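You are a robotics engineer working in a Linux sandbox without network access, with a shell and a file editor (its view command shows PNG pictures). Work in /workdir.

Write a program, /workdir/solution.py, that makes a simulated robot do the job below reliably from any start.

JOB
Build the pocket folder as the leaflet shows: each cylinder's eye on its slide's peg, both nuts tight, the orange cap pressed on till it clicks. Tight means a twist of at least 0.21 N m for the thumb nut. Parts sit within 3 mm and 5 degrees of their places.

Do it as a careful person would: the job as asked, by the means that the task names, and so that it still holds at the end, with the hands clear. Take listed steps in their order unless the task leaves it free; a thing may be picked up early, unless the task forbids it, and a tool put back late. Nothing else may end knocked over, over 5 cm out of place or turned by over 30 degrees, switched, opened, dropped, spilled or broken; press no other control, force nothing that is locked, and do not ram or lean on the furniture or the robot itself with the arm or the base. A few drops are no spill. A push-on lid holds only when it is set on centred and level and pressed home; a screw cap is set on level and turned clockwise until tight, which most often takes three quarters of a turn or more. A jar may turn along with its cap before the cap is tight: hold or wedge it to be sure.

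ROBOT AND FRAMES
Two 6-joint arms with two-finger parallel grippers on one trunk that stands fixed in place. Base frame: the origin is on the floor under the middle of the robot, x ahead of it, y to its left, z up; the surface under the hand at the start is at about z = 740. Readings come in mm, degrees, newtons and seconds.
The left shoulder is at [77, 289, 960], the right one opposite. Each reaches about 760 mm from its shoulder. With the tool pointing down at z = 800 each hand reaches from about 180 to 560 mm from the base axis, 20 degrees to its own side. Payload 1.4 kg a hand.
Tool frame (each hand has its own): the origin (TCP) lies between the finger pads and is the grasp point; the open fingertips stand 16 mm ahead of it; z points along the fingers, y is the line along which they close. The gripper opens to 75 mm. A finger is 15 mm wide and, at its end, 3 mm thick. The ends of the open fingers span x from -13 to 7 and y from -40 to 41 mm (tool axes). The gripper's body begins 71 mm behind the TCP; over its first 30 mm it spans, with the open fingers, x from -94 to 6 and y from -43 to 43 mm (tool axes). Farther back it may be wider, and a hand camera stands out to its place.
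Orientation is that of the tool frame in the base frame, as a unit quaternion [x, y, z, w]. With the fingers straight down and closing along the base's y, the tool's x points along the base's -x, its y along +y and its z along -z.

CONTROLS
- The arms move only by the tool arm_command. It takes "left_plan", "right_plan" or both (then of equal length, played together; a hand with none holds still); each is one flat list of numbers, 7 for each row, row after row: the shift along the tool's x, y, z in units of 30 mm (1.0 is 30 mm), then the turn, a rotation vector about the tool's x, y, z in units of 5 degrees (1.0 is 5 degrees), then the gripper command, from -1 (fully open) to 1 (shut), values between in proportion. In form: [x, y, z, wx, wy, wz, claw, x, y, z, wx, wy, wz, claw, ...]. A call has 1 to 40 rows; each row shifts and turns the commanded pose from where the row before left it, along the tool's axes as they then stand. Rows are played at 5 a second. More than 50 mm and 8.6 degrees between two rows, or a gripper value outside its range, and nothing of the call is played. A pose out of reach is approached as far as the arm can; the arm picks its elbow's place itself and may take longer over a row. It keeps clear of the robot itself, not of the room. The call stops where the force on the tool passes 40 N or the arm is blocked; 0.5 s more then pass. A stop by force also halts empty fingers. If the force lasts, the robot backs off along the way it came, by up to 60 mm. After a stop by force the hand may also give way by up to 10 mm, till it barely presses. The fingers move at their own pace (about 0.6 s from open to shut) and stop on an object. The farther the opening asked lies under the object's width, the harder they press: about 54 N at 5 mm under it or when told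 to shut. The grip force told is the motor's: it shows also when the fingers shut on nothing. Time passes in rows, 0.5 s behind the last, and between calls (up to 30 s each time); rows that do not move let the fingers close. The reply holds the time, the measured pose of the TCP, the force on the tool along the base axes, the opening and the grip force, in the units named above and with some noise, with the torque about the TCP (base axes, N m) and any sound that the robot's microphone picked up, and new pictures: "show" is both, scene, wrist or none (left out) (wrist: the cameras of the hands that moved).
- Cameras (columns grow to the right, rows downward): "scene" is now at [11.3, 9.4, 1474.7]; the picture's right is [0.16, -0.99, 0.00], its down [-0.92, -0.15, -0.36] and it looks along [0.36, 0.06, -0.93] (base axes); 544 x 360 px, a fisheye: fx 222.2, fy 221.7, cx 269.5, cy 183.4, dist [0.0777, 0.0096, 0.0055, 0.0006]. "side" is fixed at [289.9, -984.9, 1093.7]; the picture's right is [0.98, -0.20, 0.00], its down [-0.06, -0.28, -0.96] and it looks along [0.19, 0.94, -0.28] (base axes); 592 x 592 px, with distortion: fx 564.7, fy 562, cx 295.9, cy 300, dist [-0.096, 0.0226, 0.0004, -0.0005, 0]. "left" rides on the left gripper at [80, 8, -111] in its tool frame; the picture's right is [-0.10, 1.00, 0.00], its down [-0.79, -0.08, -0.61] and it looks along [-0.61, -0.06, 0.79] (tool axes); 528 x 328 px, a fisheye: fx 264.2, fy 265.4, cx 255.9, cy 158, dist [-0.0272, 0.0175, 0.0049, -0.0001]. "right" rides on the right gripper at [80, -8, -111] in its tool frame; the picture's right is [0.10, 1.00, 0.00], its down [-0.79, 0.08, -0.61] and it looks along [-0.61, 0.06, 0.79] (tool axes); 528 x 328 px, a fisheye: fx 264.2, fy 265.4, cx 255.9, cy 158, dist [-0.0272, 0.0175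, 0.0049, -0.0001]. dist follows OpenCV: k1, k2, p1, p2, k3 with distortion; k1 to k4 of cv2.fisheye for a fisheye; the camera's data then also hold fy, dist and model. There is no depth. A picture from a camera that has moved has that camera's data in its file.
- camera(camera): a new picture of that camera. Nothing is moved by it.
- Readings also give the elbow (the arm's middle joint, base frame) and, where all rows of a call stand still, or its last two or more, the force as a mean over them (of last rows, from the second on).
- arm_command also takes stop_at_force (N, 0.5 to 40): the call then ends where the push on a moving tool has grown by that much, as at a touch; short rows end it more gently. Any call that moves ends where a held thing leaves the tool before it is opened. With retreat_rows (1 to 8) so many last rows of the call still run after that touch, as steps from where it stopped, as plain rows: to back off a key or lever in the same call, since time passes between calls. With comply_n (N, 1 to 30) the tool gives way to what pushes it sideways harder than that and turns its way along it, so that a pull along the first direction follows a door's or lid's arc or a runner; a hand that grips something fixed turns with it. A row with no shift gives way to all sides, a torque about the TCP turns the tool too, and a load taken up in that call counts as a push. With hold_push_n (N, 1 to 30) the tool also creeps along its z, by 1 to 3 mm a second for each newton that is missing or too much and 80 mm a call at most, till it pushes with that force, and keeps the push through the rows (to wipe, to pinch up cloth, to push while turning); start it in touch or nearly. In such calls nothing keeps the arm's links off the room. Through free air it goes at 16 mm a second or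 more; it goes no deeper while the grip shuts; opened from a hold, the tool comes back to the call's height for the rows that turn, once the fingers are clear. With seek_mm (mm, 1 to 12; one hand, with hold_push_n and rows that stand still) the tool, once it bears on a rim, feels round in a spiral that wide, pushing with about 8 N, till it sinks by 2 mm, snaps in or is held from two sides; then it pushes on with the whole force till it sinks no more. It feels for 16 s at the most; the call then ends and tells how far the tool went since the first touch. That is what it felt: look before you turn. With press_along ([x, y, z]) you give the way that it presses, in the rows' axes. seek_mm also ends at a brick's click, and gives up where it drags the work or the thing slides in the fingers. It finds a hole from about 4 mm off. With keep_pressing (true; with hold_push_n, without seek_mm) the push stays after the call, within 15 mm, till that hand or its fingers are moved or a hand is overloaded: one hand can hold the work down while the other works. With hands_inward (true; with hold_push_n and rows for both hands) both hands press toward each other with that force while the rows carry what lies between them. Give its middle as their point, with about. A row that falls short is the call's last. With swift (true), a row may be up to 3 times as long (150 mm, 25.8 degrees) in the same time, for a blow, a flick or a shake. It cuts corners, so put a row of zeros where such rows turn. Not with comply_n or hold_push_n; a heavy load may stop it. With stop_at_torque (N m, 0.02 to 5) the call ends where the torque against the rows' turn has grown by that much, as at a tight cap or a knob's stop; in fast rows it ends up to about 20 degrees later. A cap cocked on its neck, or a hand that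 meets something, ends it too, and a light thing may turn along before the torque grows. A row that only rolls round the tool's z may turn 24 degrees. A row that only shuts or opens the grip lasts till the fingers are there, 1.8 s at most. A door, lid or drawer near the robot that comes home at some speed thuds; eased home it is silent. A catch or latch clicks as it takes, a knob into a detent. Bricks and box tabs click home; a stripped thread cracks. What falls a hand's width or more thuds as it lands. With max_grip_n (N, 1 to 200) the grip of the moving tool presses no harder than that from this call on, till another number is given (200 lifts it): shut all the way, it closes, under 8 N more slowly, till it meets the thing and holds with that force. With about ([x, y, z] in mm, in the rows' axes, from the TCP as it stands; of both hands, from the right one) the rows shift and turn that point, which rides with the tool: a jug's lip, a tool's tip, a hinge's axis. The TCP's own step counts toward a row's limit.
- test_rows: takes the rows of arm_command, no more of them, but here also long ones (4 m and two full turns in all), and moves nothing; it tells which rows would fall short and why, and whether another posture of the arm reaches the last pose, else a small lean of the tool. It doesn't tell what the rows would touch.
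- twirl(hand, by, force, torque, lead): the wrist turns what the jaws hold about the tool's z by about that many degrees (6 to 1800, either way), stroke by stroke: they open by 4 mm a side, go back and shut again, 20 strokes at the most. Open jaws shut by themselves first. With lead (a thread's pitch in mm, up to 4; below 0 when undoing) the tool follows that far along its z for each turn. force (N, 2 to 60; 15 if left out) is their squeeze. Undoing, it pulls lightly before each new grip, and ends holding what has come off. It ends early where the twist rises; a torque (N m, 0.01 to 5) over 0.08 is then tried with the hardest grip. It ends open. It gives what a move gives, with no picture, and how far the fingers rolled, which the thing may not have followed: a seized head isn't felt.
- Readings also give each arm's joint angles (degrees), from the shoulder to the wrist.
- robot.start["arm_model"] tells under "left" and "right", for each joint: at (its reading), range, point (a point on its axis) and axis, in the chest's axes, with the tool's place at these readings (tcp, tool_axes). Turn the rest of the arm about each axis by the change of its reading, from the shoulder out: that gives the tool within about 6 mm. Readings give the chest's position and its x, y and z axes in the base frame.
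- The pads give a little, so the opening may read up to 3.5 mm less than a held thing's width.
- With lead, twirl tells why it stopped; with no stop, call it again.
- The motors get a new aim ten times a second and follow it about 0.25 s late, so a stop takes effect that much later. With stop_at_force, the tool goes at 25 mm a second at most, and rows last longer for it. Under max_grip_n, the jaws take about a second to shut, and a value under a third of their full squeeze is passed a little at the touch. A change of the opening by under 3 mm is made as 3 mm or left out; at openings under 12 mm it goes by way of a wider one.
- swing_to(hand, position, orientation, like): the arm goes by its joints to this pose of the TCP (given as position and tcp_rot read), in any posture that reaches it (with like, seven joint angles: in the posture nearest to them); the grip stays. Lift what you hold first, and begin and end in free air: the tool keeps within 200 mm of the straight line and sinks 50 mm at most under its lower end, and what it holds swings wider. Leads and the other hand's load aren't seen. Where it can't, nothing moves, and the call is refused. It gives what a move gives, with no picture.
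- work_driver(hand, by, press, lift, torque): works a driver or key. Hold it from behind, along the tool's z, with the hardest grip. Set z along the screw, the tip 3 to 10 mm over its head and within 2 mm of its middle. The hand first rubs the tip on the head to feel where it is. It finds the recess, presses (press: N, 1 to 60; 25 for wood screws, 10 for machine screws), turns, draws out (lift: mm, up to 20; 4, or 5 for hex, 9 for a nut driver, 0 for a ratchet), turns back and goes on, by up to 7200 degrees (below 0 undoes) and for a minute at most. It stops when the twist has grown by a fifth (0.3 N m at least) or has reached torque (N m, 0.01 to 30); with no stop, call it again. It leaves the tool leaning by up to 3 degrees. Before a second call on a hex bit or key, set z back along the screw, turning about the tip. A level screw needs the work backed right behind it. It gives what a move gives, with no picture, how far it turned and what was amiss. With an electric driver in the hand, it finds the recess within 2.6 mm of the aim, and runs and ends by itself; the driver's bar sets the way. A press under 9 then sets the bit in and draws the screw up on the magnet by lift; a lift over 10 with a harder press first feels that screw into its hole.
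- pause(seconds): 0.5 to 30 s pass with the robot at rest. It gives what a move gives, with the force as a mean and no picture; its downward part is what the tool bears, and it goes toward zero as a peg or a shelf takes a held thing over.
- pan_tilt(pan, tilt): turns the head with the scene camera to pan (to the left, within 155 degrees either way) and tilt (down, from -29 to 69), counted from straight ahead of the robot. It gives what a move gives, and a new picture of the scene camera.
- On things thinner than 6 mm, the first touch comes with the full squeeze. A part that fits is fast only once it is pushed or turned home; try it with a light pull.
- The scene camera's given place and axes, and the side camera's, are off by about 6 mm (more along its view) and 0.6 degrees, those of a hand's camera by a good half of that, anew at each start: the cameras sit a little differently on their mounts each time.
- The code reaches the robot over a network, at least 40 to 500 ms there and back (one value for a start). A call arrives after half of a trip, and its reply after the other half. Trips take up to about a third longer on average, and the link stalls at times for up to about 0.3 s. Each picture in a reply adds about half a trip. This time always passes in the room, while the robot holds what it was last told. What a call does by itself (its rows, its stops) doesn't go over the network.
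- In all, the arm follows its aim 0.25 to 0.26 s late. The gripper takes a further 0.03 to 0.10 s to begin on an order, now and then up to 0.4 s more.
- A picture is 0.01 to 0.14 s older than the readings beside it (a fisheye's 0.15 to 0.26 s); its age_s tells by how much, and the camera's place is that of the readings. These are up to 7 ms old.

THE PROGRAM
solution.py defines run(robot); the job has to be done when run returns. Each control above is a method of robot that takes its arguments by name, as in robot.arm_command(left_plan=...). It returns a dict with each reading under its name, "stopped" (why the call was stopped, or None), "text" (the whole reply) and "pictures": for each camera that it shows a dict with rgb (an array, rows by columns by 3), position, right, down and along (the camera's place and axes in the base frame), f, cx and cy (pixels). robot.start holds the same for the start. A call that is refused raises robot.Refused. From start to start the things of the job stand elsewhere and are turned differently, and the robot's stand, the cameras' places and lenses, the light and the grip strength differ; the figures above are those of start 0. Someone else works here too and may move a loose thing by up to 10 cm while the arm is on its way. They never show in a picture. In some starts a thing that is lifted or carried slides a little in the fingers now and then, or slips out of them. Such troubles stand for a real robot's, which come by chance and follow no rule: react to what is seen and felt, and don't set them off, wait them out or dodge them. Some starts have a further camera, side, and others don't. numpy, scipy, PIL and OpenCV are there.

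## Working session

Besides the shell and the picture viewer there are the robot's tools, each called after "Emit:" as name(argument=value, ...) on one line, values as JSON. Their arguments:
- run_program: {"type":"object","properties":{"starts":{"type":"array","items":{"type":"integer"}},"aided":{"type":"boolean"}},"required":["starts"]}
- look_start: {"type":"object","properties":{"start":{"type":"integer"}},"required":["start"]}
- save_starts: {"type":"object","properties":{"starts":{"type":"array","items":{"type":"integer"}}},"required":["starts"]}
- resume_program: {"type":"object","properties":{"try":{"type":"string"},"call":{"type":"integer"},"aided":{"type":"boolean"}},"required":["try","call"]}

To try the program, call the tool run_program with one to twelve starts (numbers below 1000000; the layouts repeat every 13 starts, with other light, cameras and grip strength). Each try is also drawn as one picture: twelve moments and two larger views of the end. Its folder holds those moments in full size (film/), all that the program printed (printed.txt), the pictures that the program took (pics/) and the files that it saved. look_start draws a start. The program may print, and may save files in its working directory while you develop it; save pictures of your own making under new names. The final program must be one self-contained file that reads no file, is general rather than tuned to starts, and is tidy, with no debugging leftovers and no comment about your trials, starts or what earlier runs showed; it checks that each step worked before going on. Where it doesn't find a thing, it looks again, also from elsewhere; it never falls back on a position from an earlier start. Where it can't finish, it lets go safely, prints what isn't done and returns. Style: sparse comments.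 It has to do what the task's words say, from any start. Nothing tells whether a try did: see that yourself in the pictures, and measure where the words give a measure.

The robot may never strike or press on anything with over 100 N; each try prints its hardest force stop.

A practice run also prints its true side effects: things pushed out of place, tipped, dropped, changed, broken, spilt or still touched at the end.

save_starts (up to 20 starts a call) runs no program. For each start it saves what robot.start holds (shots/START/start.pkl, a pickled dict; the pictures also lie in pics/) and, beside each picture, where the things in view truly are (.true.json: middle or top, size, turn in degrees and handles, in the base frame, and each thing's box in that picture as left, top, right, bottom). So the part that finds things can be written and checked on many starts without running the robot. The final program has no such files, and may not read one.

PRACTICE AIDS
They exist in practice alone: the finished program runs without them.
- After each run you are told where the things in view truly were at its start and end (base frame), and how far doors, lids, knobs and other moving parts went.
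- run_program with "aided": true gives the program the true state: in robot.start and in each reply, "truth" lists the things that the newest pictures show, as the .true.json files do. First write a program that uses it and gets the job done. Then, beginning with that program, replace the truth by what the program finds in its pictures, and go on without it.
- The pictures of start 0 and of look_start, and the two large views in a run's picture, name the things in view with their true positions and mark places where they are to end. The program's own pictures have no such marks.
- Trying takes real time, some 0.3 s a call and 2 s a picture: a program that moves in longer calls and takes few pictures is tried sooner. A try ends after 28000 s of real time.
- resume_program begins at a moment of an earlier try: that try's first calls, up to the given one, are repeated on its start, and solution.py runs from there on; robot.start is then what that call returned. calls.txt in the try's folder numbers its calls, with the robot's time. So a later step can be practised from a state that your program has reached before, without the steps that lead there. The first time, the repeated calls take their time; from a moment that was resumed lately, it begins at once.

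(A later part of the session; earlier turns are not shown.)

View /workdir/v/a.png

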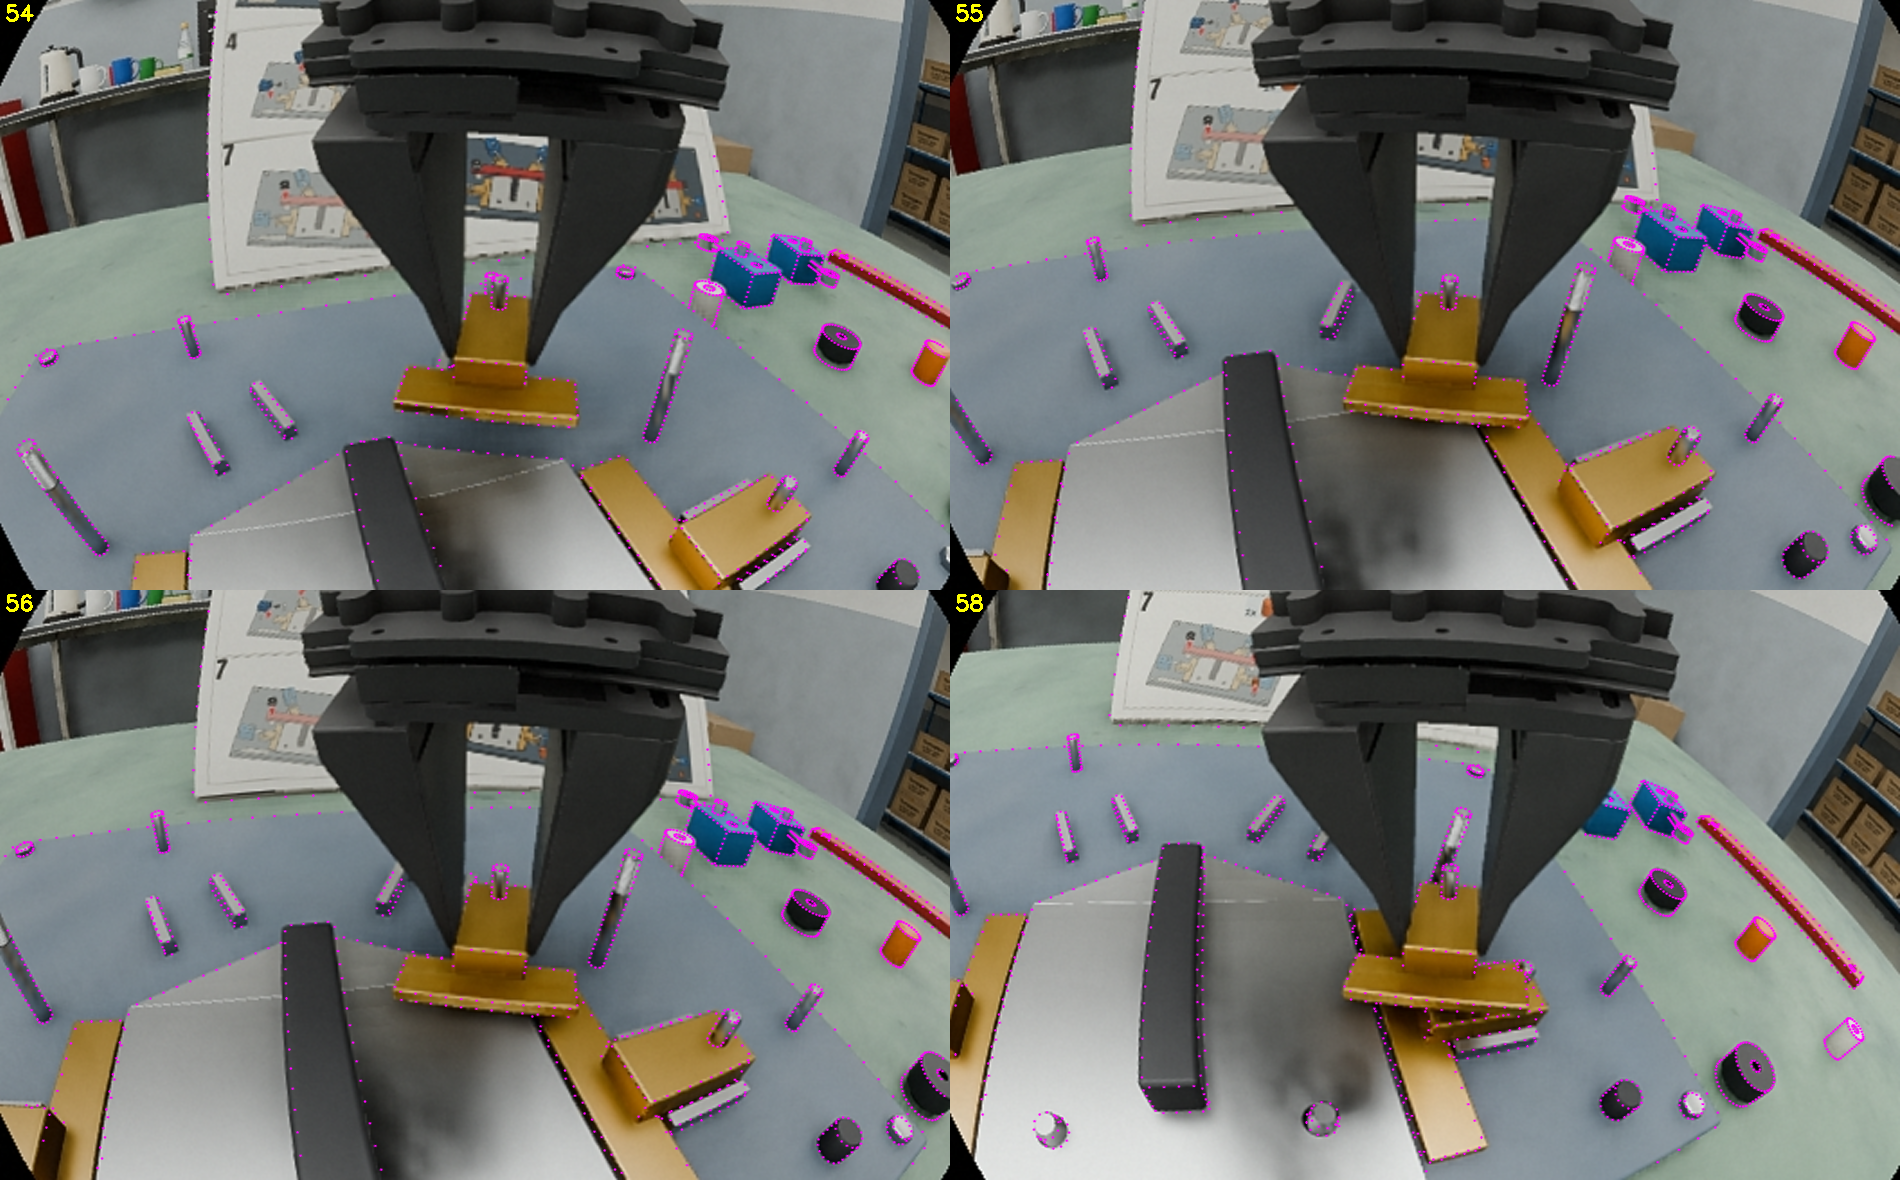

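```bash
cd /workdir; ls; ls src dev runs; wc -l src/*.py dev/*.py; cat src/a_geo.py src/b_shape.py
```

```text
dev
pics
runs
shots
solution.py
src
start0
v
dev:
ba.pkl
ba.py
c1.py
c2.py
cam0.py
col.pkl
crop.py
d1.py
e1.py
e2.py
e3.py
e4.py
e5.py
e6.py
e7.py
f1.py
f2.py
f3.py
full.py
h1.py
h2.py
h3.py
h4.py
j1.py
k0.py
kin.py
kin_.py
lay.py
lay2.py
lib.py
masks.pkl
mk.sh
mont.py
mov0.py
p1.py
rec.py
shapes0.py
sv.py
t1.py
t2.py
t3.py
t4.py
t5.py
t6.py
views.pkl
vis0.py

runs:
002_start1
003_start0
004_start0
005_start0
006_start0
008_start0
009_start1
010_start1
011_start0
012_start21
012_start8
013_start0
013_start1
013_start10
013_start11
013_start2
013_start3
013_start4
013_start5
013_start6
013_start7
013_start8
013_start9
014_start0

src:
a_geo.py
b_shape.py
c_view.py
d_find.py
e_arm.py
f_plan.py
g_job.py
   113 src/a_geo.py
   213 src/b_shape.py
   194 src/c_view.py
   127 src/d_find.py
   192 src/e_arm.py
    97 src/f_plan.py
   298 src/g_job.py
    51 dev/ba.py
    33 dev/c1.py
     9 dev/c2.py
    21 dev/cam0.py
    12 dev/crop.py
    24 dev/d1.py
    24 dev/e1.py
    19 dev/e2.py
    27 dev/e3.py
    19 dev/e4.py
    56 dev/e5.py
    17 dev/e6.py
    17 dev/e7.py
    10 dev/f1.py
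    41 dev/f2.py
     8 dev/f3.py
     4 dev/full.py
     6 dev/h1.py
     8 dev/h2.py
     7 dev/h3.py
    22 dev/h4.py
    12 dev/j1.py
    18 dev/k0.py
    39 dev/kin.py
    31 dev/kin_.py
    15 dev/lay.py
     6 dev/lay2.py
    22 dev/lib.py
    13 dev/mont.py
    37 dev/mov0.py
    30 dev/p1.py
    46 dev/rec.py
    42 dev/shapes0.py
    14 dev/sv.py
    11 dev/t1.py
    19 dev/t2.py
    41 dev/t3.py
    28 dev/t4.py
     8 dev/t5.py
    23 dev/t6.py
   141 dev/vis0.py
  2265 total
"""Builds the pocket folder: template, slides, cylinders, sleeves, bar, nuts and cap.

Lengths are in mm, angles in degrees; a pose is a 4 x 4 matrix in the base frame.
"""
import cv2
import numpy as np
from scipy.linalg import block_diag
from scipy.spatial import ConvexHull
from scipy.spatial.transform import Rotation

TABLE, DECK = 740.0, 752.0
UP = np.array([0.0, 0.0, 1.0])
SIDE = {"left": 1.0, "right": -1.0}
LOW = np.array([-148.0, -88, 14, -88, 2, -118])
HIGH = np.array([173.0, 118, 175, 88, 178, 118])
FLIP = np.diag([-1.0, 1, -1, 1])
norm = np.linalg.norm
inv = np.linalg.inv


class Trouble(Exception):
    pass


# ---------------------------------------------------------------- geometry

def turn(axis, degrees):
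    a = np.radians(np.asarray(degrees, float))
    i, j = (axis + 1) % 3, (axis + 2) % 3
    T = np.zeros(a.shape + (4, 4))
    T[..., axis, axis] = T[..., 3, 3] = 1
    T[..., i, i] = T[..., j, j] = np.cos(a)
    T[..., j, i] = np.sin(a)
    T[..., i, j] = -T[..., j, i]
    return T


def shift(x=0.0, y=0.0, z=0.0):
    T = np.tile(np.eye(4), np.broadcast(x, y, z).shape + (1, 1))
    T[..., 0, 3], T[..., 1, 3], T[..., 2, 3] = x, y, z
    return T


def planar(x, y, z, yaw):
    return shift(x, y, z) @ turn(2, yaw)


def twist(v):
    v = np.asarray(v, float)
    T = shift(v[..., 0], v[..., 1], v[..., 2])
    T[..., :3, :3] = Rotation.from_rotvec(np.radians(v[..., 3:])).as_matrix()
    return T


def untwist(T):
    return np.concatenate([T[..., :3, 3], np.degrees(Rotation.from_matrix(T[..., :3, :3]).as_rotvec())], -1)


def carry(T, P):
    return P @ np.swapaxes(T[..., :3, :3], -1, -2) + T[..., None, :3, 3]


def unit(v):
    return v / (norm(v, axis=-1, keepdims=True) + 1e-12)


def bearing(v):
    return np.degrees(np.arctan2(v[..., 1], v[..., 0]))


def wrap(degrees):
    return (degrees + 180) % 360 - 180


def tilt(T):
    return np.degrees(np.arccos(np.clip(T[..., 2, 2], -1, 1)))


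def pointing(heading, lean, roll=0.0):
    return turn(2, heading) @ turn(1, -np.asarray(lean, float)) @ turn(2, roll) @ FLIP


def links(s, q):
    """Frames of the shoulder, the elbow, the fourth joint, the wrist and the tool."""
    q = np.moveaxis(q, -1, 0)
    shoulder = planar(60, 300 * s, 960, -s * q[0]) @ shift(20) @ turn(1, q[1])
    elbow = shoulder @ shift(z=264) @ turn(1, q[2] - 90)
    fourth = elbow @ shift(245, 0, 60) @ turn(1, q[3] - 90)
    wrist = fourth @ shift(z=-74) @ turn(0, s * (q[4] - 90))
    return shoulder, elbow, fourth, wrist, wrist @ turn(2, s * q[5]) @ FLIP @ shift(44, 0, 166.3)


def forward(s, q):
    return links(s, q)[4]


def inverse(s, T):
    """Joint angles for a tool pose; out of reach, the elbow's angle falls under its limit."""
    w = (T @ [-44, 0, -166.3, 1])[..., :3] - [60, 300 * s, 960]
    azimuth = bearing(w)
    A = turn(2, -azimuth) @ T @ FLIP
    pitch = np.arctan2(A[..., 0, 2], A[..., 2, 2])
    r = np.hypot(w[..., 0], w[..., 1]) - 20 + 74 * np.sin(pitch)
    z = w[..., 2] + 74 * np.cos(pitch)
    a, b = 264.0, np.hypot(245, 60)
    bend = np.arccos(np.clip((r * r + z * z - a * a - b * b) / (2 * a * b), -1, 1))
    q2 = np.arctan2(r, z) - np.arctan2(b * np.sin(bend), a + b * np.cos(bend))
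    q3 = bend + np.arctan2(60, 245) - np.maximum(np.hypot(r, z) - a - b, 0) / 30
    q5 = np.pi / 2 - s * np.arcsin(np.clip(A[..., 1, 2], -1, 1))
    q6 = s * np.arctan2(A[..., 1, 0], A[..., 1, 1])
    return np.degrees(np.stack([-s * np.radians(azimuth), q2, q3, pitch + np.pi - q2 - q3, q5, q6], -1))


# ---------------------------------------------------------------- shapes

class Shape:
    """Convex solids, with points along their edges for fitting and for clearance."""

    def __init__(self, step=3.0):
        self.step = step
        self.edges, self.rounds, self.planes, self.corners, self.paints, self.cloud = [], [], [], [], [], []

    def along(self, a, b, step):
        count = max(1, int(norm(b - a) / step))
        return a + (np.arange(count)[:, None] + 0.5) / count * (b - a)

    def edge(self, points, tangent, face, other):
        self.edges.append(np.hstack(np.broadcast_arrays(points, tangent, face, other)))

    def solid(self, corners, paint="", sharp=True):
        hull = ConvexHull(np.array(corners, float))
        self.planes.append(np.unique(hull.equations.round(4) + 0.0, axis=0))
        self.corners.append(hull.points)
        self.paints.append(paint)
        self.cloud.append(hull.points)
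        for i, neighbours in enumerate(hull.neighbors):
            for j in neighbours[neighbours > i]:
                face, other = hull.equations[[i, j], :3]
                if face @ other < 0.999:
                    a, b = hull.points[np.intersect1d(hull.simplices[i], hull.simplices[j])]
                    self.cloud.append(self.along(a, b, 2 * self.step))
                    if sharp and norm(b - a) > 4:
                        self.edge(self.along(a, b, self.step * (1 + norm(b - a) / 120)), unit(b - a), face, other)

    def prism(self, outline, z0, z1, paint="", at=np.eye(4), sharp=True):
        self.solid(carry(at, np.array([(x, y, z) for x, y in outline for z in (z0, z1)], float)), paint, sharp)

    def box(self, x0, x1, y0, y1, z0, z1, paint="", at=np.eye(4), sharp=True):
        self.prism([(x0, y0), (x1, y0), (x1, y1), (x0, y1)], z0, z1, paint, at, sharp)

    def ring(self, x, y, r, z, up=1, hole=False):
        a = np.linspace(0, 2 * np.pi, max(10, int(8 * r / self.step)), endpoint=False)
        out = np.c_[np.cos(a), np.sin(a), 0 * a]
        self.edge(out * r + [x, y, z], np.cross(UP, out), UP * up, UP * up if hole else out)

    def tube(self, a, b, r, paint=""):
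        a, b = np.array(a, float), np.array(b, float)
        axis = unit(b - a)
        self.rounds.append(np.hstack(np.broadcast_arrays(self.along(a, b, 0.7 * self.step), axis, np.full(3, float(r)))))
        across = np.cross(axis, [0, 1, 0])
        w = np.arange(12) * np.pi / 6
        rim = r * (np.outer(np.cos(w), across) + np.outer(np.sin(w), np.cross(axis, across)))
        self.solid(np.vstack([a + rim, b + rim]), paint, False)

    def pillar(self, x, y, r, z0, z1, paint=""):
        self.tube((x, y, z0), (x, y, z1), r, paint)
        self.ring(x, y, r, z1)
        self.ring(x, y, r, z0, -1)

    def bore(self, x, y, r, z0, z1):
        self.ring(x, y, r, z1, 1, True)
        self.ring(x, y, r, z0, -1, True)

    def finish(self):
        self.edges = np.vstack(self.edges + [np.zeros((0, 12))])
        self.rounds = np.vstack(self.rounds + [np.zeros((0, 9))])
        self.cloud = np.vstack(self.cloud)
        most = max(map(len, self.planes))
        self.planes = np.array([np.resize(p, (most, 4)) for p in self.planes])
        self.centres = np.array([c.mean(0) for c in self.corners])
        self.radii = np.array([norm(c - c.mean(0), axis=1).max() for c in self.corners])
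        self.middle = (self.cloud.min(0) + self.cloud.max(0)) / 2
        self.radius = norm(self.cloud - self.middle, axis=1).max()
        return self

    def contour(self, eye):
        """Points and tangents of the edges that face the eye."""
        to_eye = eye - self.edges[:, :3]
        front = np.maximum((to_eye * self.edges[:, 6:9]).sum(1), (to_eye * self.edges[:, 9:]).sum(1)) > 0
        centre, axis, r = self.rounds[:, :3], self.rounds[:, 3:6], self.rounds[:, 6:7]
        v = eye - centre
        v -= axis * (v * axis).sum(1, keepdims=True)
        k = np.minimum(r / (norm(v, axis=1, keepdims=True) + 1e-9), 1)
        aside = np.cross(axis, unit(v)) * np.sqrt(1 - k * k)
        points = [self.edges[front, :3], centre + r * (k * unit(v) + aside), centre + r * (k * unit(v) - aside)]
        return np.vstack(points), np.vstack([self.edges[front, 3:6], axis, axis])

    def hides(self, eye, points, grow):
        ray, to = unit(points - eye), self.centres - eye
        p, s = np.nonzero((to * to).sum(1) - np.maximum(ray @ to.T, 0) ** 2 < (self.radii + 2) ** 2)
        slope = np.einsum("nfk,nk->nf", self.planes[s, :, :3], points[p] - eye)
        t = (grow - self.planes @ np.r_[eye, 1])[s] / np.where(np.abs(slope) < 1e-9, 1e-9, slope)
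        enter, leave = np.where(slope <= -1e-9, t, -1e9).max(1), np.where(slope > -1e-9, t, 1e9).min(1)
        return np.isin(np.arange(len(points)), p[(enter < leave) & (enter < 1) & (leave > 0)])

    def distance(self, points, far):
        points = points[norm(points - self.middle, axis=1) < self.radius + far]
        p, s = np.nonzero(norm(points[:, None] - self.centres, axis=2) < self.radii + far)
        heights = np.einsum("nfk,nk->nf", self.planes[s, :, :3], points[p]) + self.planes[s, :, 3]
        return heights.max(1).min(initial=far)


POSTS = [planar(-56.8, 162.1, 0, 90), planar(-56.8, -162.1, 0, -90),
         planar(102.5, 74.6, 0, 25.8), planar(102.5, -74.6, 0, -25.8)]
STUDS = [(-2.7, 98.05), (-2.7, -98.05)]
STUD_TOP, PLATE_HALF = 46.0, (130.7, 184.7)
KNOB = (-104.7, -135.1)
CYLINDER_HOLE, CYLINDER_EYE, SLIDE_PEG = 24.5, -29.5, 17.9


def make_shapes():
    names = "plate", "leaflet", "template", "long slide", "short slide", "cylinder", "sleeve", "bar", "nut", "cap"
    shapes = {name: Shape(4.0 if name == "leaflet" else 3.0) for name in names}
    s = shapes["plate"]
    s.box(-130.7, 130.7, -184.7, 184.7, -12, 0, "deck")
    label = np.array([[-120.9, 80.4, 0], [-104, 80.4, 0], [-104, 155.7, 0], [-120.9, 155.7, 0]])
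    for a, b in zip(label, np.roll(label, 1, 0)):
        s.edge(s.along(a, b, 4), unit(b - a), UP, UP)
    s.prism(label[:, :2], -1, 0, sharp=False)
    for k, (x, y) in zip((1, -1), STUDS):
        s.pillar(117.8, 170 * k, 5, 0, 3.4)
        s.pillar(-117.8, 170 * k, 5, 0, 3.4)
        s.pillar(-87.7, 38 * k, 3.8, 0, 8.3)
        s.pillar(x, y, 2.85, 0, STUD_TOP)
    for post in POSTS:
        s.pillar(*post[:2, 3], 2.9, 0, 19.4)
        s.box(-79.5, -47.9, 12, 16.7, 0, 5.6, at=post)
        s.box(-79.5, -47.9, -16.7, -12, 0, 5.6, at=post)
    s.pillar(*KNOB, 5.7, 0, 9.5)
    shapes["leaflet"].solid([(x, y, z) for y in (-210, 210) for x, z in ((0, 0), (152.5, 264), (190, 0))])
    s = shapes["template"]
    s.prism([(-61.9, -68.8), (61.9, -68.8), (61.9, 38.4), (0, 68.8), (-61.9, 38.4)], 0, 2.7, "white")
    s.box(-7.5, 7.5, -40.4, 50.4, 2.7, 20, "black")
    s.bore(38, -46, 4.6, 0, 2.7)
    s.bore(-38, -46, 4.6, 0, 2.7)
    for name, half in ("long slide", 48), ("short slide", 26.9):
        s = shapes[name]
        s.box(-26.5, -8.4, -half, half, 0, 3.2, "brass")
        s.box(-15.9, 26.4, -10.75, 10.75, 0, 13.3, "brass")
        s.pillar(SLIDE_PEG, 0, 2.6, 13.3, 24.2)
    s = shapes["cylinder"]
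    s.box(-3.3, 36.4, -14.8, 14.8, 0, 25.5, "blue")
    s.bore(CYLINDER_HOLE, 0, 3.55, 0, 25.5)
    s.pillar(7.4, 0, 4.1, 25.5, 33.7)
    s.pillar(CYLINDER_EYE, 0, 7.2, 14.7, 22.7)
    s.bore(CYLINDER_EYE, 0, 3.45, 14.7, 22.7)
    s.tube((CYLINDER_EYE + 7.2, 0, 19), (-3.3, 0, 19), 2.1)
    s = shapes["bar"]
    s.box(-111.9, 111.9, -11.9, 11.9, 0, 9.4, "red")
    s.bore(98.05, 0, 3.7, 0, 9.4)
    s.bore(-98.05, 0, 3.7, 0, 9.4)
    for name, r, height, paint in ("sleeve", 9, 21.4, "white"), ("nut", 13.6, 14.75, "black"):
        shapes[name].pillar(0, 0, r, 0, height, paint)
        shapes[name].bore(0, 0, 3.2, 0, height)
    shapes["cap"].pillar(0, 0, 9.8, 0, 22, "orange")
    return {name: s.finish() for name, s in shapes.items()}


SHAPES = make_shapes()
HANDS = {}
# A finger's sections from its tip back: z, least x, inner y, outer y.
FINGER = [(16, -3, 0, 2.8), (-10.9, -30, 0.9, 7.5), (-42, -66, 3, 20.5), (-50, -95, 3, 22), (-68, -95, 3, 22)]


def hand_shape(side, opening):
    key = side, round(opening)
    if key not in HANDS:
        s = Shape(2.5)
        for k in 1, -1:
            for pair in zip(FINGER, FINGER[1:]):
                s.solid([(x, k * (key[1] / 2 + y), z) for z, least, *ys in pair for x in (least, 7) for y in ys], "finger", False)
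        s.step = 5.0
        s.box(-95, 7, -43, 43, -85, -66, "body", sharp=False)
        s.box(-95, -16, -28, 28, -190, -85, sharp=False)
        s.box(-16, 80, 8 * side - 5, 8 * side + 5, -124, -113, sharp=False)
        s.step = 2.5
        s.box(-12, 12, -13, 13, -24, 0, at=shift(80, 8 * side, -110.4) @ turn(1, -37.8), sharp=False)
        HANDS[key] = s.finish()
    return HANDS[key]


def finger_outline(opening):
    """The edges of the fingers that the hand's own camera sees against the room."""
    s = Shape(2.0)
    s.box(-1, 1, -1, 1, -200, -198, sharp=False)
    line = np.array([(-44, 2.6, -23.5), (-29, 0.95, -10), (-3, -0.15, 16), (7, 0.25, 16), (7, 2.8, 16), (7, 7.5, -10.9), (7, 20.5, -42)])
    for k in 1, -1:
        points = (line + [0, opening / 2, 0]) * [1, k, 1]
            s.edge(s.along(a, b, s.step), unit(b - a), -UP, -UP)
    return s.finish()


class Thing:
    def __init__(self, kind, pose, shape=None):
        self.kind, self.pose, self.shape = kind, pose, shape or SHAPES[kind]
        self.seat, self.quality = None, 0.0

    @property
    def middle(self):
        return (self.pose @ np.r_[self.shape.middle, 1])[:3]

    def at(self, pose):
        return Thing(self.kind, pose, self.shape)


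def clearance(thing, others, far=12.0):
    least = far
    for other in others:
        if norm(thing.middle - other.middle) < thing.shape.radius + other.shape.radius + least:
            T = inv(other.pose) @ thing.pose
            least = other.shape.distance(carry(T, thing.shape.cloud), least)
            least = thing.shape.distance(carry(inv(T), other.shape.cloud), least)
    return least
```

```bash
cd /workdir; cat src/c_view.py src/d_find.py
```

```text
# ---------------------------------------------------------------- pictures

class View:
    """A fisheye picture. pose is the best estimate of the camera's place."""

    def __init__(self, picture):
        self.data, self.rgb = picture, picture["rgb"]
        u, _, v = np.linalg.svd(np.array([picture["right"], picture["down"], picture["along"]]).T)
        self.pose = shift(*picture["position"])
        self.pose[:3, :3] = u @ v
        self.soft = cv2.GaussianBlur(self.rgb.astype(np.float32), (0, 0), 0.6)
        self.tones = self.soft @ np.array([[0.3, 0.59, 0.11], [0.6, -0.6, 0], [-0.2, -0.3, 0.5]], np.float32).T
        self.focal = np.array([picture["f"], picture["fy"]])
        self.centre = np.array([picture["cx"], picture["cy"]])
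        self.grid = np.mgrid[:self.rgb.shape[1], :self.rgb.shape[0]].T.astype(float)
        self.free = norm((self.grid - self.centre) / self.focal, axis=2) < 1.07
        self.chamfers = None

    def bend(self, angle):
        return angle * np.polyval(list(self.data["dist"])[::-1] + [1], angle * angle)

    def project(self, P):
        r = np.hypot(P[..., :1], P[..., 1:2]) + 1e-9
        return P[..., :2] / r * self.bend(np.arctan2(r, P[..., 2:])) * self.focal + self.centre

    def pixels(self, points):
        return self.project(carry(inv(self.pose), points))

    def rays(self, uv):
        d = (uv - self.centre) / self.focal
        angles = np.linspace(0, 1.7, 400)
        angle = np.interp(norm(d, axis=-1, keepdims=True), self.bend(angles), angles)
        return np.concatenate([unit(d) * np.sin(angle), np.cos(angle)], -1) @ self.pose[:3, :3].T

    def ground(self, uv, z):
        ray, eye = self.rays(uv), self.pose[:3, 3]
        return eye + ray * (z - eye[2]) / np.minimum(ray[..., 2:], -1e-3)

    def shows(self, uv):
        height, width = self.free.shape
        u, v = np.moveaxis(np.round(uv).astype(int), -1, 0)
        inside = (u > 2) & (u < width - 3) & (v > 2) & (v < height - 3)
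        return inside & self.free[np.clip(v, 0, height - 1), np.clip(u, 0, width - 1)]

    def share(self, thing):
        return self.shows(self.pixels(carry(thing.pose, thing.shape.cloud))).mean()

    def silhouette(self, thing, paints=None):
        mask = np.zeros(self.free.shape, np.uint8)
        for corners, paint in zip(thing.shape.corners, thing.shape.paints):
            if paints is None or paint in paints:
                steps = np.linspace(0, 1, 5)[:, None, None, None] if len(corners) < 12 else np.zeros((1, 1, 1, 1))
                P = carry(inv(self.pose) @ thing.pose, (corners + steps * (corners[:, None] - corners)).reshape(-1, 3))
                P = P[P[:, 2] > -0.1 * norm(P, axis=1)]
                if len(P) > 2:
                    cv2.fillConvexPoly(mask, cv2.convexHull(np.round(self.project(P) * 8).astype(np.int32)), 1, shift=3)
        return mask > 0

    def outline(self, thing, others):
        """The thing's visible edge points: own frame, pixels, normals, weights and pixel gradients."""
        T = inv(self.pose) @ thing.pose
        eye = inv(T)[:3, 3]
        P, tangent = thing.shape.contour(eye)
        keep = np.flatnonzero(self.shows(self.project(carry(T, P))))
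        keep = keep[~thing.shape.hides(eye, P[keep], -0.15)]
        for other in others:
            if other is not thing and len(keep):
                A = inv(other.pose) @ thing.pose
                keep = keep[~other.shape.hides(carry(A, eye[None])[0], carry(A, P[keep]), -0.3)]
        P, tangent = P[keep], tangent[keep]
        uv = self.project(carry(T, P))
        slopes = np.stack([self.project(carry(T, P + 0.1 * e)) - uv for e in np.eye(3)], -1) * 10
        run = np.einsum("pij,pj->pi", slopes, tangent)
        return P, uv, unit(run[:, ::-1] * [1, -1]), np.minimum(norm(run, axis=1), 1.3), slopes

    def search(self, uv, normal, reach):
        """Offset along each normal of the likeliest edge, and how clear it is."""
        steps = np.arange(-reach - 1, reach + 1.01, 0.5)
        profile = 0
        for aside in -0.8, 0, 0.8:
            Q = (uv + aside * normal[:, ::-1] * [1, -1])[:, None] + normal[:, None] * steps[:, None]
            profile = profile + cv2.remap(self.tones, Q.astype(np.float32), None, cv2.INTER_CUBIC, None, cv2.BORDER_REPLICATE) / 3
        g = norm(profile[:, 2:] - profile[:, :-2], axis=2)
        before, here, after = g[:, :-2], g[:, 1:-1], g[:, 2:]
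        peak = (here >= before) & (here > after) & (here > 3)
        offset = peak * (steps[2:-2] + 0.25 * (before - after) / np.minimum(before - 2 * here + after, -1e-6))
        score = peak * np.minimum(here, 25) * np.exp(-1.1 * (offset / reach) ** 2)
        best = np.arange(len(uv)), score.argmax(1)
        return offset[best], np.minimum(here[best] / 12, 1) * peak[best]

    def chamfer(self):
        if self.chamfers is None:
            gx, gy = cv2.Sobel(self.tones, cv2.CV_32F, 1, 0) / 8, cv2.Sobel(self.tones, cv2.CV_32F, 0, 1) / 8
            a, b, c = (gx * gx).sum(2), (gx * gy).sum(2), (gy * gy).sum(2)
            angle, size = np.arctan2(2 * b, a - c) / 2, 10 * np.sqrt(a + c)
            edges = cv2.Canny((size * np.cos(angle)).astype(np.int16), (size * np.sin(angle)).astype(np.int16), 30, 50, L2gradient=True)
            gaps = [(edges == 0) | (np.abs(np.sin(angle - k * np.pi / 8)) > 0.36) for k in range(8)]
            self.chamfers = np.array([cv2.distanceTransform(g.astype(np.uint8), cv2.DIST_L2, 3) for g in gaps])
        return self.chamfers


def motion_slopes(P, slopes):
    """Pixel shift of each point for a twist of its frame."""
    return np.concatenate([slopes, np.radians(np.cross(P[:, None], slopes))], -1)


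def anneal(view, uv, normal, weight, J, cov, rng, count=500):
    """Random search for the twist that lays an outline on the picture's edges."""
    pick = rng.permutation(len(uv))[:300]
    uv, normal, weight = uv[pick], normal[pick], weight[pick]
    root = np.linalg.cholesky(cov + 1e-9 * np.eye(6))
    J = J[pick] @ root
    spread = np.sqrt((J * J).sum((1, 2)).mean())
    if spread < 1.5:
        return np.zeros(6)
    chamfers = np.where(view.free, view.chamfer(), -1)
    chamfers[:, [0, -1]] = chamfers[:, :, [0, -1]] = -1
    height, width = view.free.shape
    way = np.round(bearing(normal) / 22.5).astype(int) % 8
    Z = rng.normal(size=(3 * count, 6)) * rng.uniform(0, 1.5, (3 * count, 1))
    for level in range(9):
        Q = uv + 0.5 + (Z @ J.reshape(-1, 6).T).reshape(len(Z), -1, 2)
        d = chamfers[way, np.clip(Q[..., 1], 0, height - 1).astype(int), np.clip(Q[..., 0], 0, width - 1).astype(int)]
        misses = np.where(d < 0, 0.6, np.minimum(d / max(min(spread / 2, 10) * 0.75 ** level, 2.5), 1))
        best = Z[np.argsort(misses @ weight / weight.sum() + 0.004 * (Z * Z).sum(1))[:count // 20]]
        scatter = 0.3 * np.cov(best.T) + np.eye(6) * (0.25 * 0.7 ** level) ** 2
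        Z = np.vstack([best, best[rng.integers(len(best), size=count)] + rng.multivariate_normal(np.zeros(6), scatter, count)])
    return root @ best[0]


def frame_change(T):
    """Takes a twist in the frame T to the same motion in the frame that T is given in."""
    R = T[:3, :3]
    return np.block([[R, np.radians(np.cross(T[:3, 3], R.T).T)], [np.zeros((3, 3)), R]])


def sigmas(*values):
    return np.diag(np.square(np.array(values, float)))


def fit(view, camera_cov, fixed, loose, others=(), held=None):
    """Moves the camera and the loose things (thing: covariance) till their outlines meet the picture.

    The held thing rides with the camera. Returns the covariances and each thing's edge support.
    """
    rng = np.random.default_rng(0)
    things = list(fixed) + list(loose)
    scene = things + [t for t in others if t not in things]
    start = [view.pose] + [inv(view.pose) @ t.pose if t is held else t.pose for t in loose]
    prior = inv(block_diag(camera_cov, *loose.values()) + 1e-8 * np.eye(6 * len(start)))
    x = np.zeros((len(start), 6))

    def trace(chosen):
        view.pose = start[0] @ twist(x[0])
        for k, t in enumerate(loose, 1):
            t.pose = (view.pose if t is held else np.eye(4)) @ start[k] @ twist(x[k])
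        rows = []
        for t in chosen:
            P, uv, normal, weight, slopes = view.outline(t, scene)
            own, J = motion_slopes(P, slopes), np.zeros((len(P), 2, len(x), 6))
            if t is not held:
                J[:, :, 0] = -own @ frame_change(inv(t.pose) @ view.pose)
            if t in loose:
                J[:, :, 1 + list(loose).index(t)] = own
            rows.append((uv, normal, weight, J, np.full(len(P), things.index(t))))
        return [np.concatenate(column) for column in zip(*rows)]

    if fixed:
        for share in 1, 0.1:
            uv, normal, weight, J, _ = trace(fixed)
            if weight.sum() > 40:
                x[0] += anneal(view, uv, normal, weight, J[:, :, 0], camera_cov * share, rng)
    for k, t in enumerate(loose, 1):
        uv, normal, weight, J, _ = trace([t])
        if weight.sum() > 6:
            x[k] += anneal(view, uv, normal, weight, J[:, :, k], loose[t], rng, 250)
    for reach in 4, 3, 2, 2:
        uv, normal, weight, J, owner = trace(things)
        if len(uv) == 0:
            return inv(prior), {t: (0.0, 0.0) for t in things}
        A = np.einsum("pi,pij->pj", normal, J.reshape(len(J), 2, -1))
        offset, clear = view.search(uv, normal, reach)
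        step = np.zeros(x.size)
        for _ in range(5):
            w = 2 * clear * weight / (1 + (3 * (offset - A @ step) / reach) ** 2)
            information = A.T @ (A * w[:, None]) + prior
            step = np.linalg.solve(information, A.T @ (w * offset) - prior @ x.ravel())
        x += step.reshape(-1, 6)
    trace(things[:1])
    good = weight * (clear > 0) * (np.abs(offset - A @ step) < 1)
    seen = [weight[owner == k].sum() for k in range(len(things))]
    return inv(information), {t: (good[owner == k].sum() / (seen[k] + 2), seen[k]) for k, t in enumerate(things)}


# ---------------------------------------------------------------- finding things

FAMILIES = {"blue": ["cylinder"], "brass": ["long slide", "short slide"], "red": ["bar"], "orange": ["cap"],
            "grey": ["template"], "black": ["nut"], "white": ["sleeve"]}
ROUND = "sleeve", "nut", "cap"
TABLE_TINT = np.array([0.9, 1.0, 0.93], np.float32)


def grown(mask, pixels):
    return cv2.dilate(mask.astype(np.uint8), np.ones((2 * pixels + 1,) * 2)) > 0


def flat_doubt(thing, mm, degrees):
    return sigmas(mm, mm, 0, 0, 0, 0 if thing.kind in ROUND else degrees)


def level_at(plate, place):
    return DECK if (np.abs(carry(inv(plate.pose), place[None])[0, :2]) < PLATE_HALF).all() else TABLE


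def find_plate(view):
    xs, ys = np.arange(200, 900, 4.0), np.arange(-700, 700, 4.0)
    uv = view.pixels(np.stack(np.broadcast_arrays(xs[:, None], ys[None], DECK), -1))
    colours, shown = cv2.remap(view.soft, uv.astype(np.float32), None, cv2.INTER_LINEAR) + 1, view.shows(uv)
    r, g, b = np.moveaxis(colours / np.median(colours[shown], axis=0), -1, 0)
    bluish = shown & (b > 1.1 * g) & (b > 1.06 * r) & (b > 0.5) & (r > 0.35)
    u, v = np.mgrid[-60:61, -60:61] * 4.0
    best = 0.4, None
    for yaw in range(-45, 46, 3):
        a, b = np.abs(carry(turn(2, -yaw), np.stack([u, v, 0 * u], -1))[..., :2]).transpose(2, 0, 1)
        inner, outer = (a < 131) & (b < 185), (a < 151) & (b < 205)
        score = cv2.filter2D(bluish.astype(np.float32), -1, (2.0 * inner - outer) / inner.sum())
        i, j = np.unravel_index(score.argmax(), score.shape)
        if score[i, j] > best[0]:
            best = score[i, j], Thing("plate", planar(xs[i], ys[j], DECK, yaw))
    if best[1] and fit(view, sigmas(0, 0, 0, 0.5, 0.5, 0.5), [], {best[1]: sigmas(6, 6, 0, 0, 0, 2)})[1][best[1]][0] > 0.55:
        return best[1]


def find_leaflet(view, plate):
    best = 0.4, None
    for x in 170, 230:
        for y in range(-240, 241, 60):
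            leaflet = Thing("leaflet", plate.pose @ shift(x, y, TABLE - DECK))
            support = fit(view, sigmas(0, 0, 0, 0.1, 0.1, 0.1), [], {leaflet: sigmas(25, 30, 0, 0, 0, 8)})[1][leaflet][0]
            if support > best[0]:
                best = support, leaflet
    return best[1]


def paint_masks(view, plate, known):
    """The pixels of each paint, and those where a loose part could show."""
    ground = view.ground(view.grid, TABLE)
    x, y = ground[..., 0], np.abs(ground[..., 1])
    free = view.free & (x > 100) & (x < 950) & (y < 800) & (norm(ground - view.pose[:3, 3], axis=2) < 800)
    for thing in known + [BODY]:
        free &= ~grown(view.silhouette(thing), 1)
    deck = view.silhouette(plate)
    free &= ~grown(view.silhouette(plate, ("",)), 1)
    bare = free & ~deck & (x < 800) & (y < 600)
    if bare.sum() < 3000:
        return {}, free
    colours = cv2.GaussianBlur(view.soft, (0, 0), 0.7) / np.median(view.soft[bare], axis=0) * TABLE_TINT
    r, g, b = np.moveaxis(colours, -1, 0)
    warm, hue = (r - b > 0.16 * r) & (r > 0.93 * g) & (r > 0.3), (g - b) / np.maximum(r - b, 0.01)
    blue = (b - r > 0.3 * b) & (b > 0.3) & (b > g)
    black = (np.maximum(r, b) < 0.58) & ~warm & ~blue
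    white = (np.abs(2 * g - r - b) < 0.09 * g) & (np.abs(r - b) < 0.08 * g) & ~black
    masks = {"blue": blue, "brass": warm & (hue > 0.58), "orange": warm & (hue > 0.27) & (hue < 0.58),
             "red": warm & (hue < 0.27), "black": black, "white": white, "grey": black | white}
    return {paint: mask & free for paint, mask in masks.items()}, free


def overlap(seen, blob, free):
    return (seen & blob).sum() / ((seen & free | blob).sum() + 0.25 * (seen & ~free).sum())


def match(view, thing, paints, blob, free):
    """Slides the thing till its painted silhouette is centred on the blob; returns their overlap."""
    target = view.ground(np.argwhere(blob).mean(0)[::-1], thing.middle[2])
    thing.pose = shift(*target - thing.middle) @ thing.pose
    for _ in range(4):
        seen = view.silhouette(thing, paints)
        moments = cv2.moments((seen & free).view(np.uint8))
        if moments["m00"] == 0:
            return 0.0
        miss = target - view.ground(np.array([moments["m10"], moments["m01"]]) / moments["m00"], target[2])
        if norm(miss) < 1.5:
            break
        thing.pose = shift(*miss) @ thing.pose
    return overlap(seen, blob, free)


def explain(view, blob, free, kinds, paints, level, scene):
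    """The part that best accounts for a blob."""
    guesses = []
    for kind in kinds:
        things = [Thing(kind, planar(0, 0, level, yaw)) for yaw in range(0, 1 if kind in ROUND else 180 if kind == "bar" else 360, 10)]
        overlaps = np.array([match(view, t, paints, blob, free) for t in things])
        peaks = (overlaps >= np.roll(overlaps, 1)) & (overlaps >= np.roll(overlaps, -1)) & (overlaps > 0.45)
        guesses += [(overlaps[i], things[i]) for i in np.flatnonzero(peaks)]
    things = [thing for _, thing in sorted(guesses, key=lambda guess: -guess[0])[:4]]
    for thing in things:
        support, weight = fit(view, np.zeros((6, 6)), [], {thing: flat_doubt(thing, 3, 5)}, scene)[1][thing]
        thing.quality = support * overlap(view.silhouette(thing, paints), blob, free) * view.share(thing) * weight / (weight + 8)
    return max(things, key=lambda t: t.quality, default=None)


def spot(view, plate, known):
    """The parts that the picture shows besides the known things."""
    masks, free = paint_masks(view, plate, known)
    bare = ~np.any(list(masks.values()), axis=0)
    found = []
    for paint, kinds in FAMILIES.items() if masks else ():
        mask = cv2.morphologyEx((masks[paint] & free).astype(np.uint8), cv2.MORPH_CLOSE, np.ones((3, 3)))
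        count, labels, stats, centres = cv2.connectedComponentsWithStats(cv2.morphologyEx(mask, cv2.MORPH_OPEN, np.ones((2, 2))))
        for k in np.flatnonzero(stats[1:, cv2.CC_STAT_AREA] > 25) + 1:
            place, blob = view.ground(centres[k], TABLE + 8), labels == k
            area = blob.sum() * (norm(place - view.pose[:3, 3]) / view.focal[0] / SHAPES[kinds[0]].radius) ** 2
            ring = grown(blob, 6) & ~grown(blob, 3) & free
            if 0.12 < area < 4.5 and bare[ring].sum() > 0.6 * ring.sum():
                paints = ("white", "black") if paint == "grey" else (paint,)
                thing = explain(view, blob, free, kinds, paints, level_at(plate, place), known + [plate])
                if thing and thing.quality > 0.25:
                    found.append(thing)
                    free = free & ~grown(view.silhouette(thing), 1)
    return found
```

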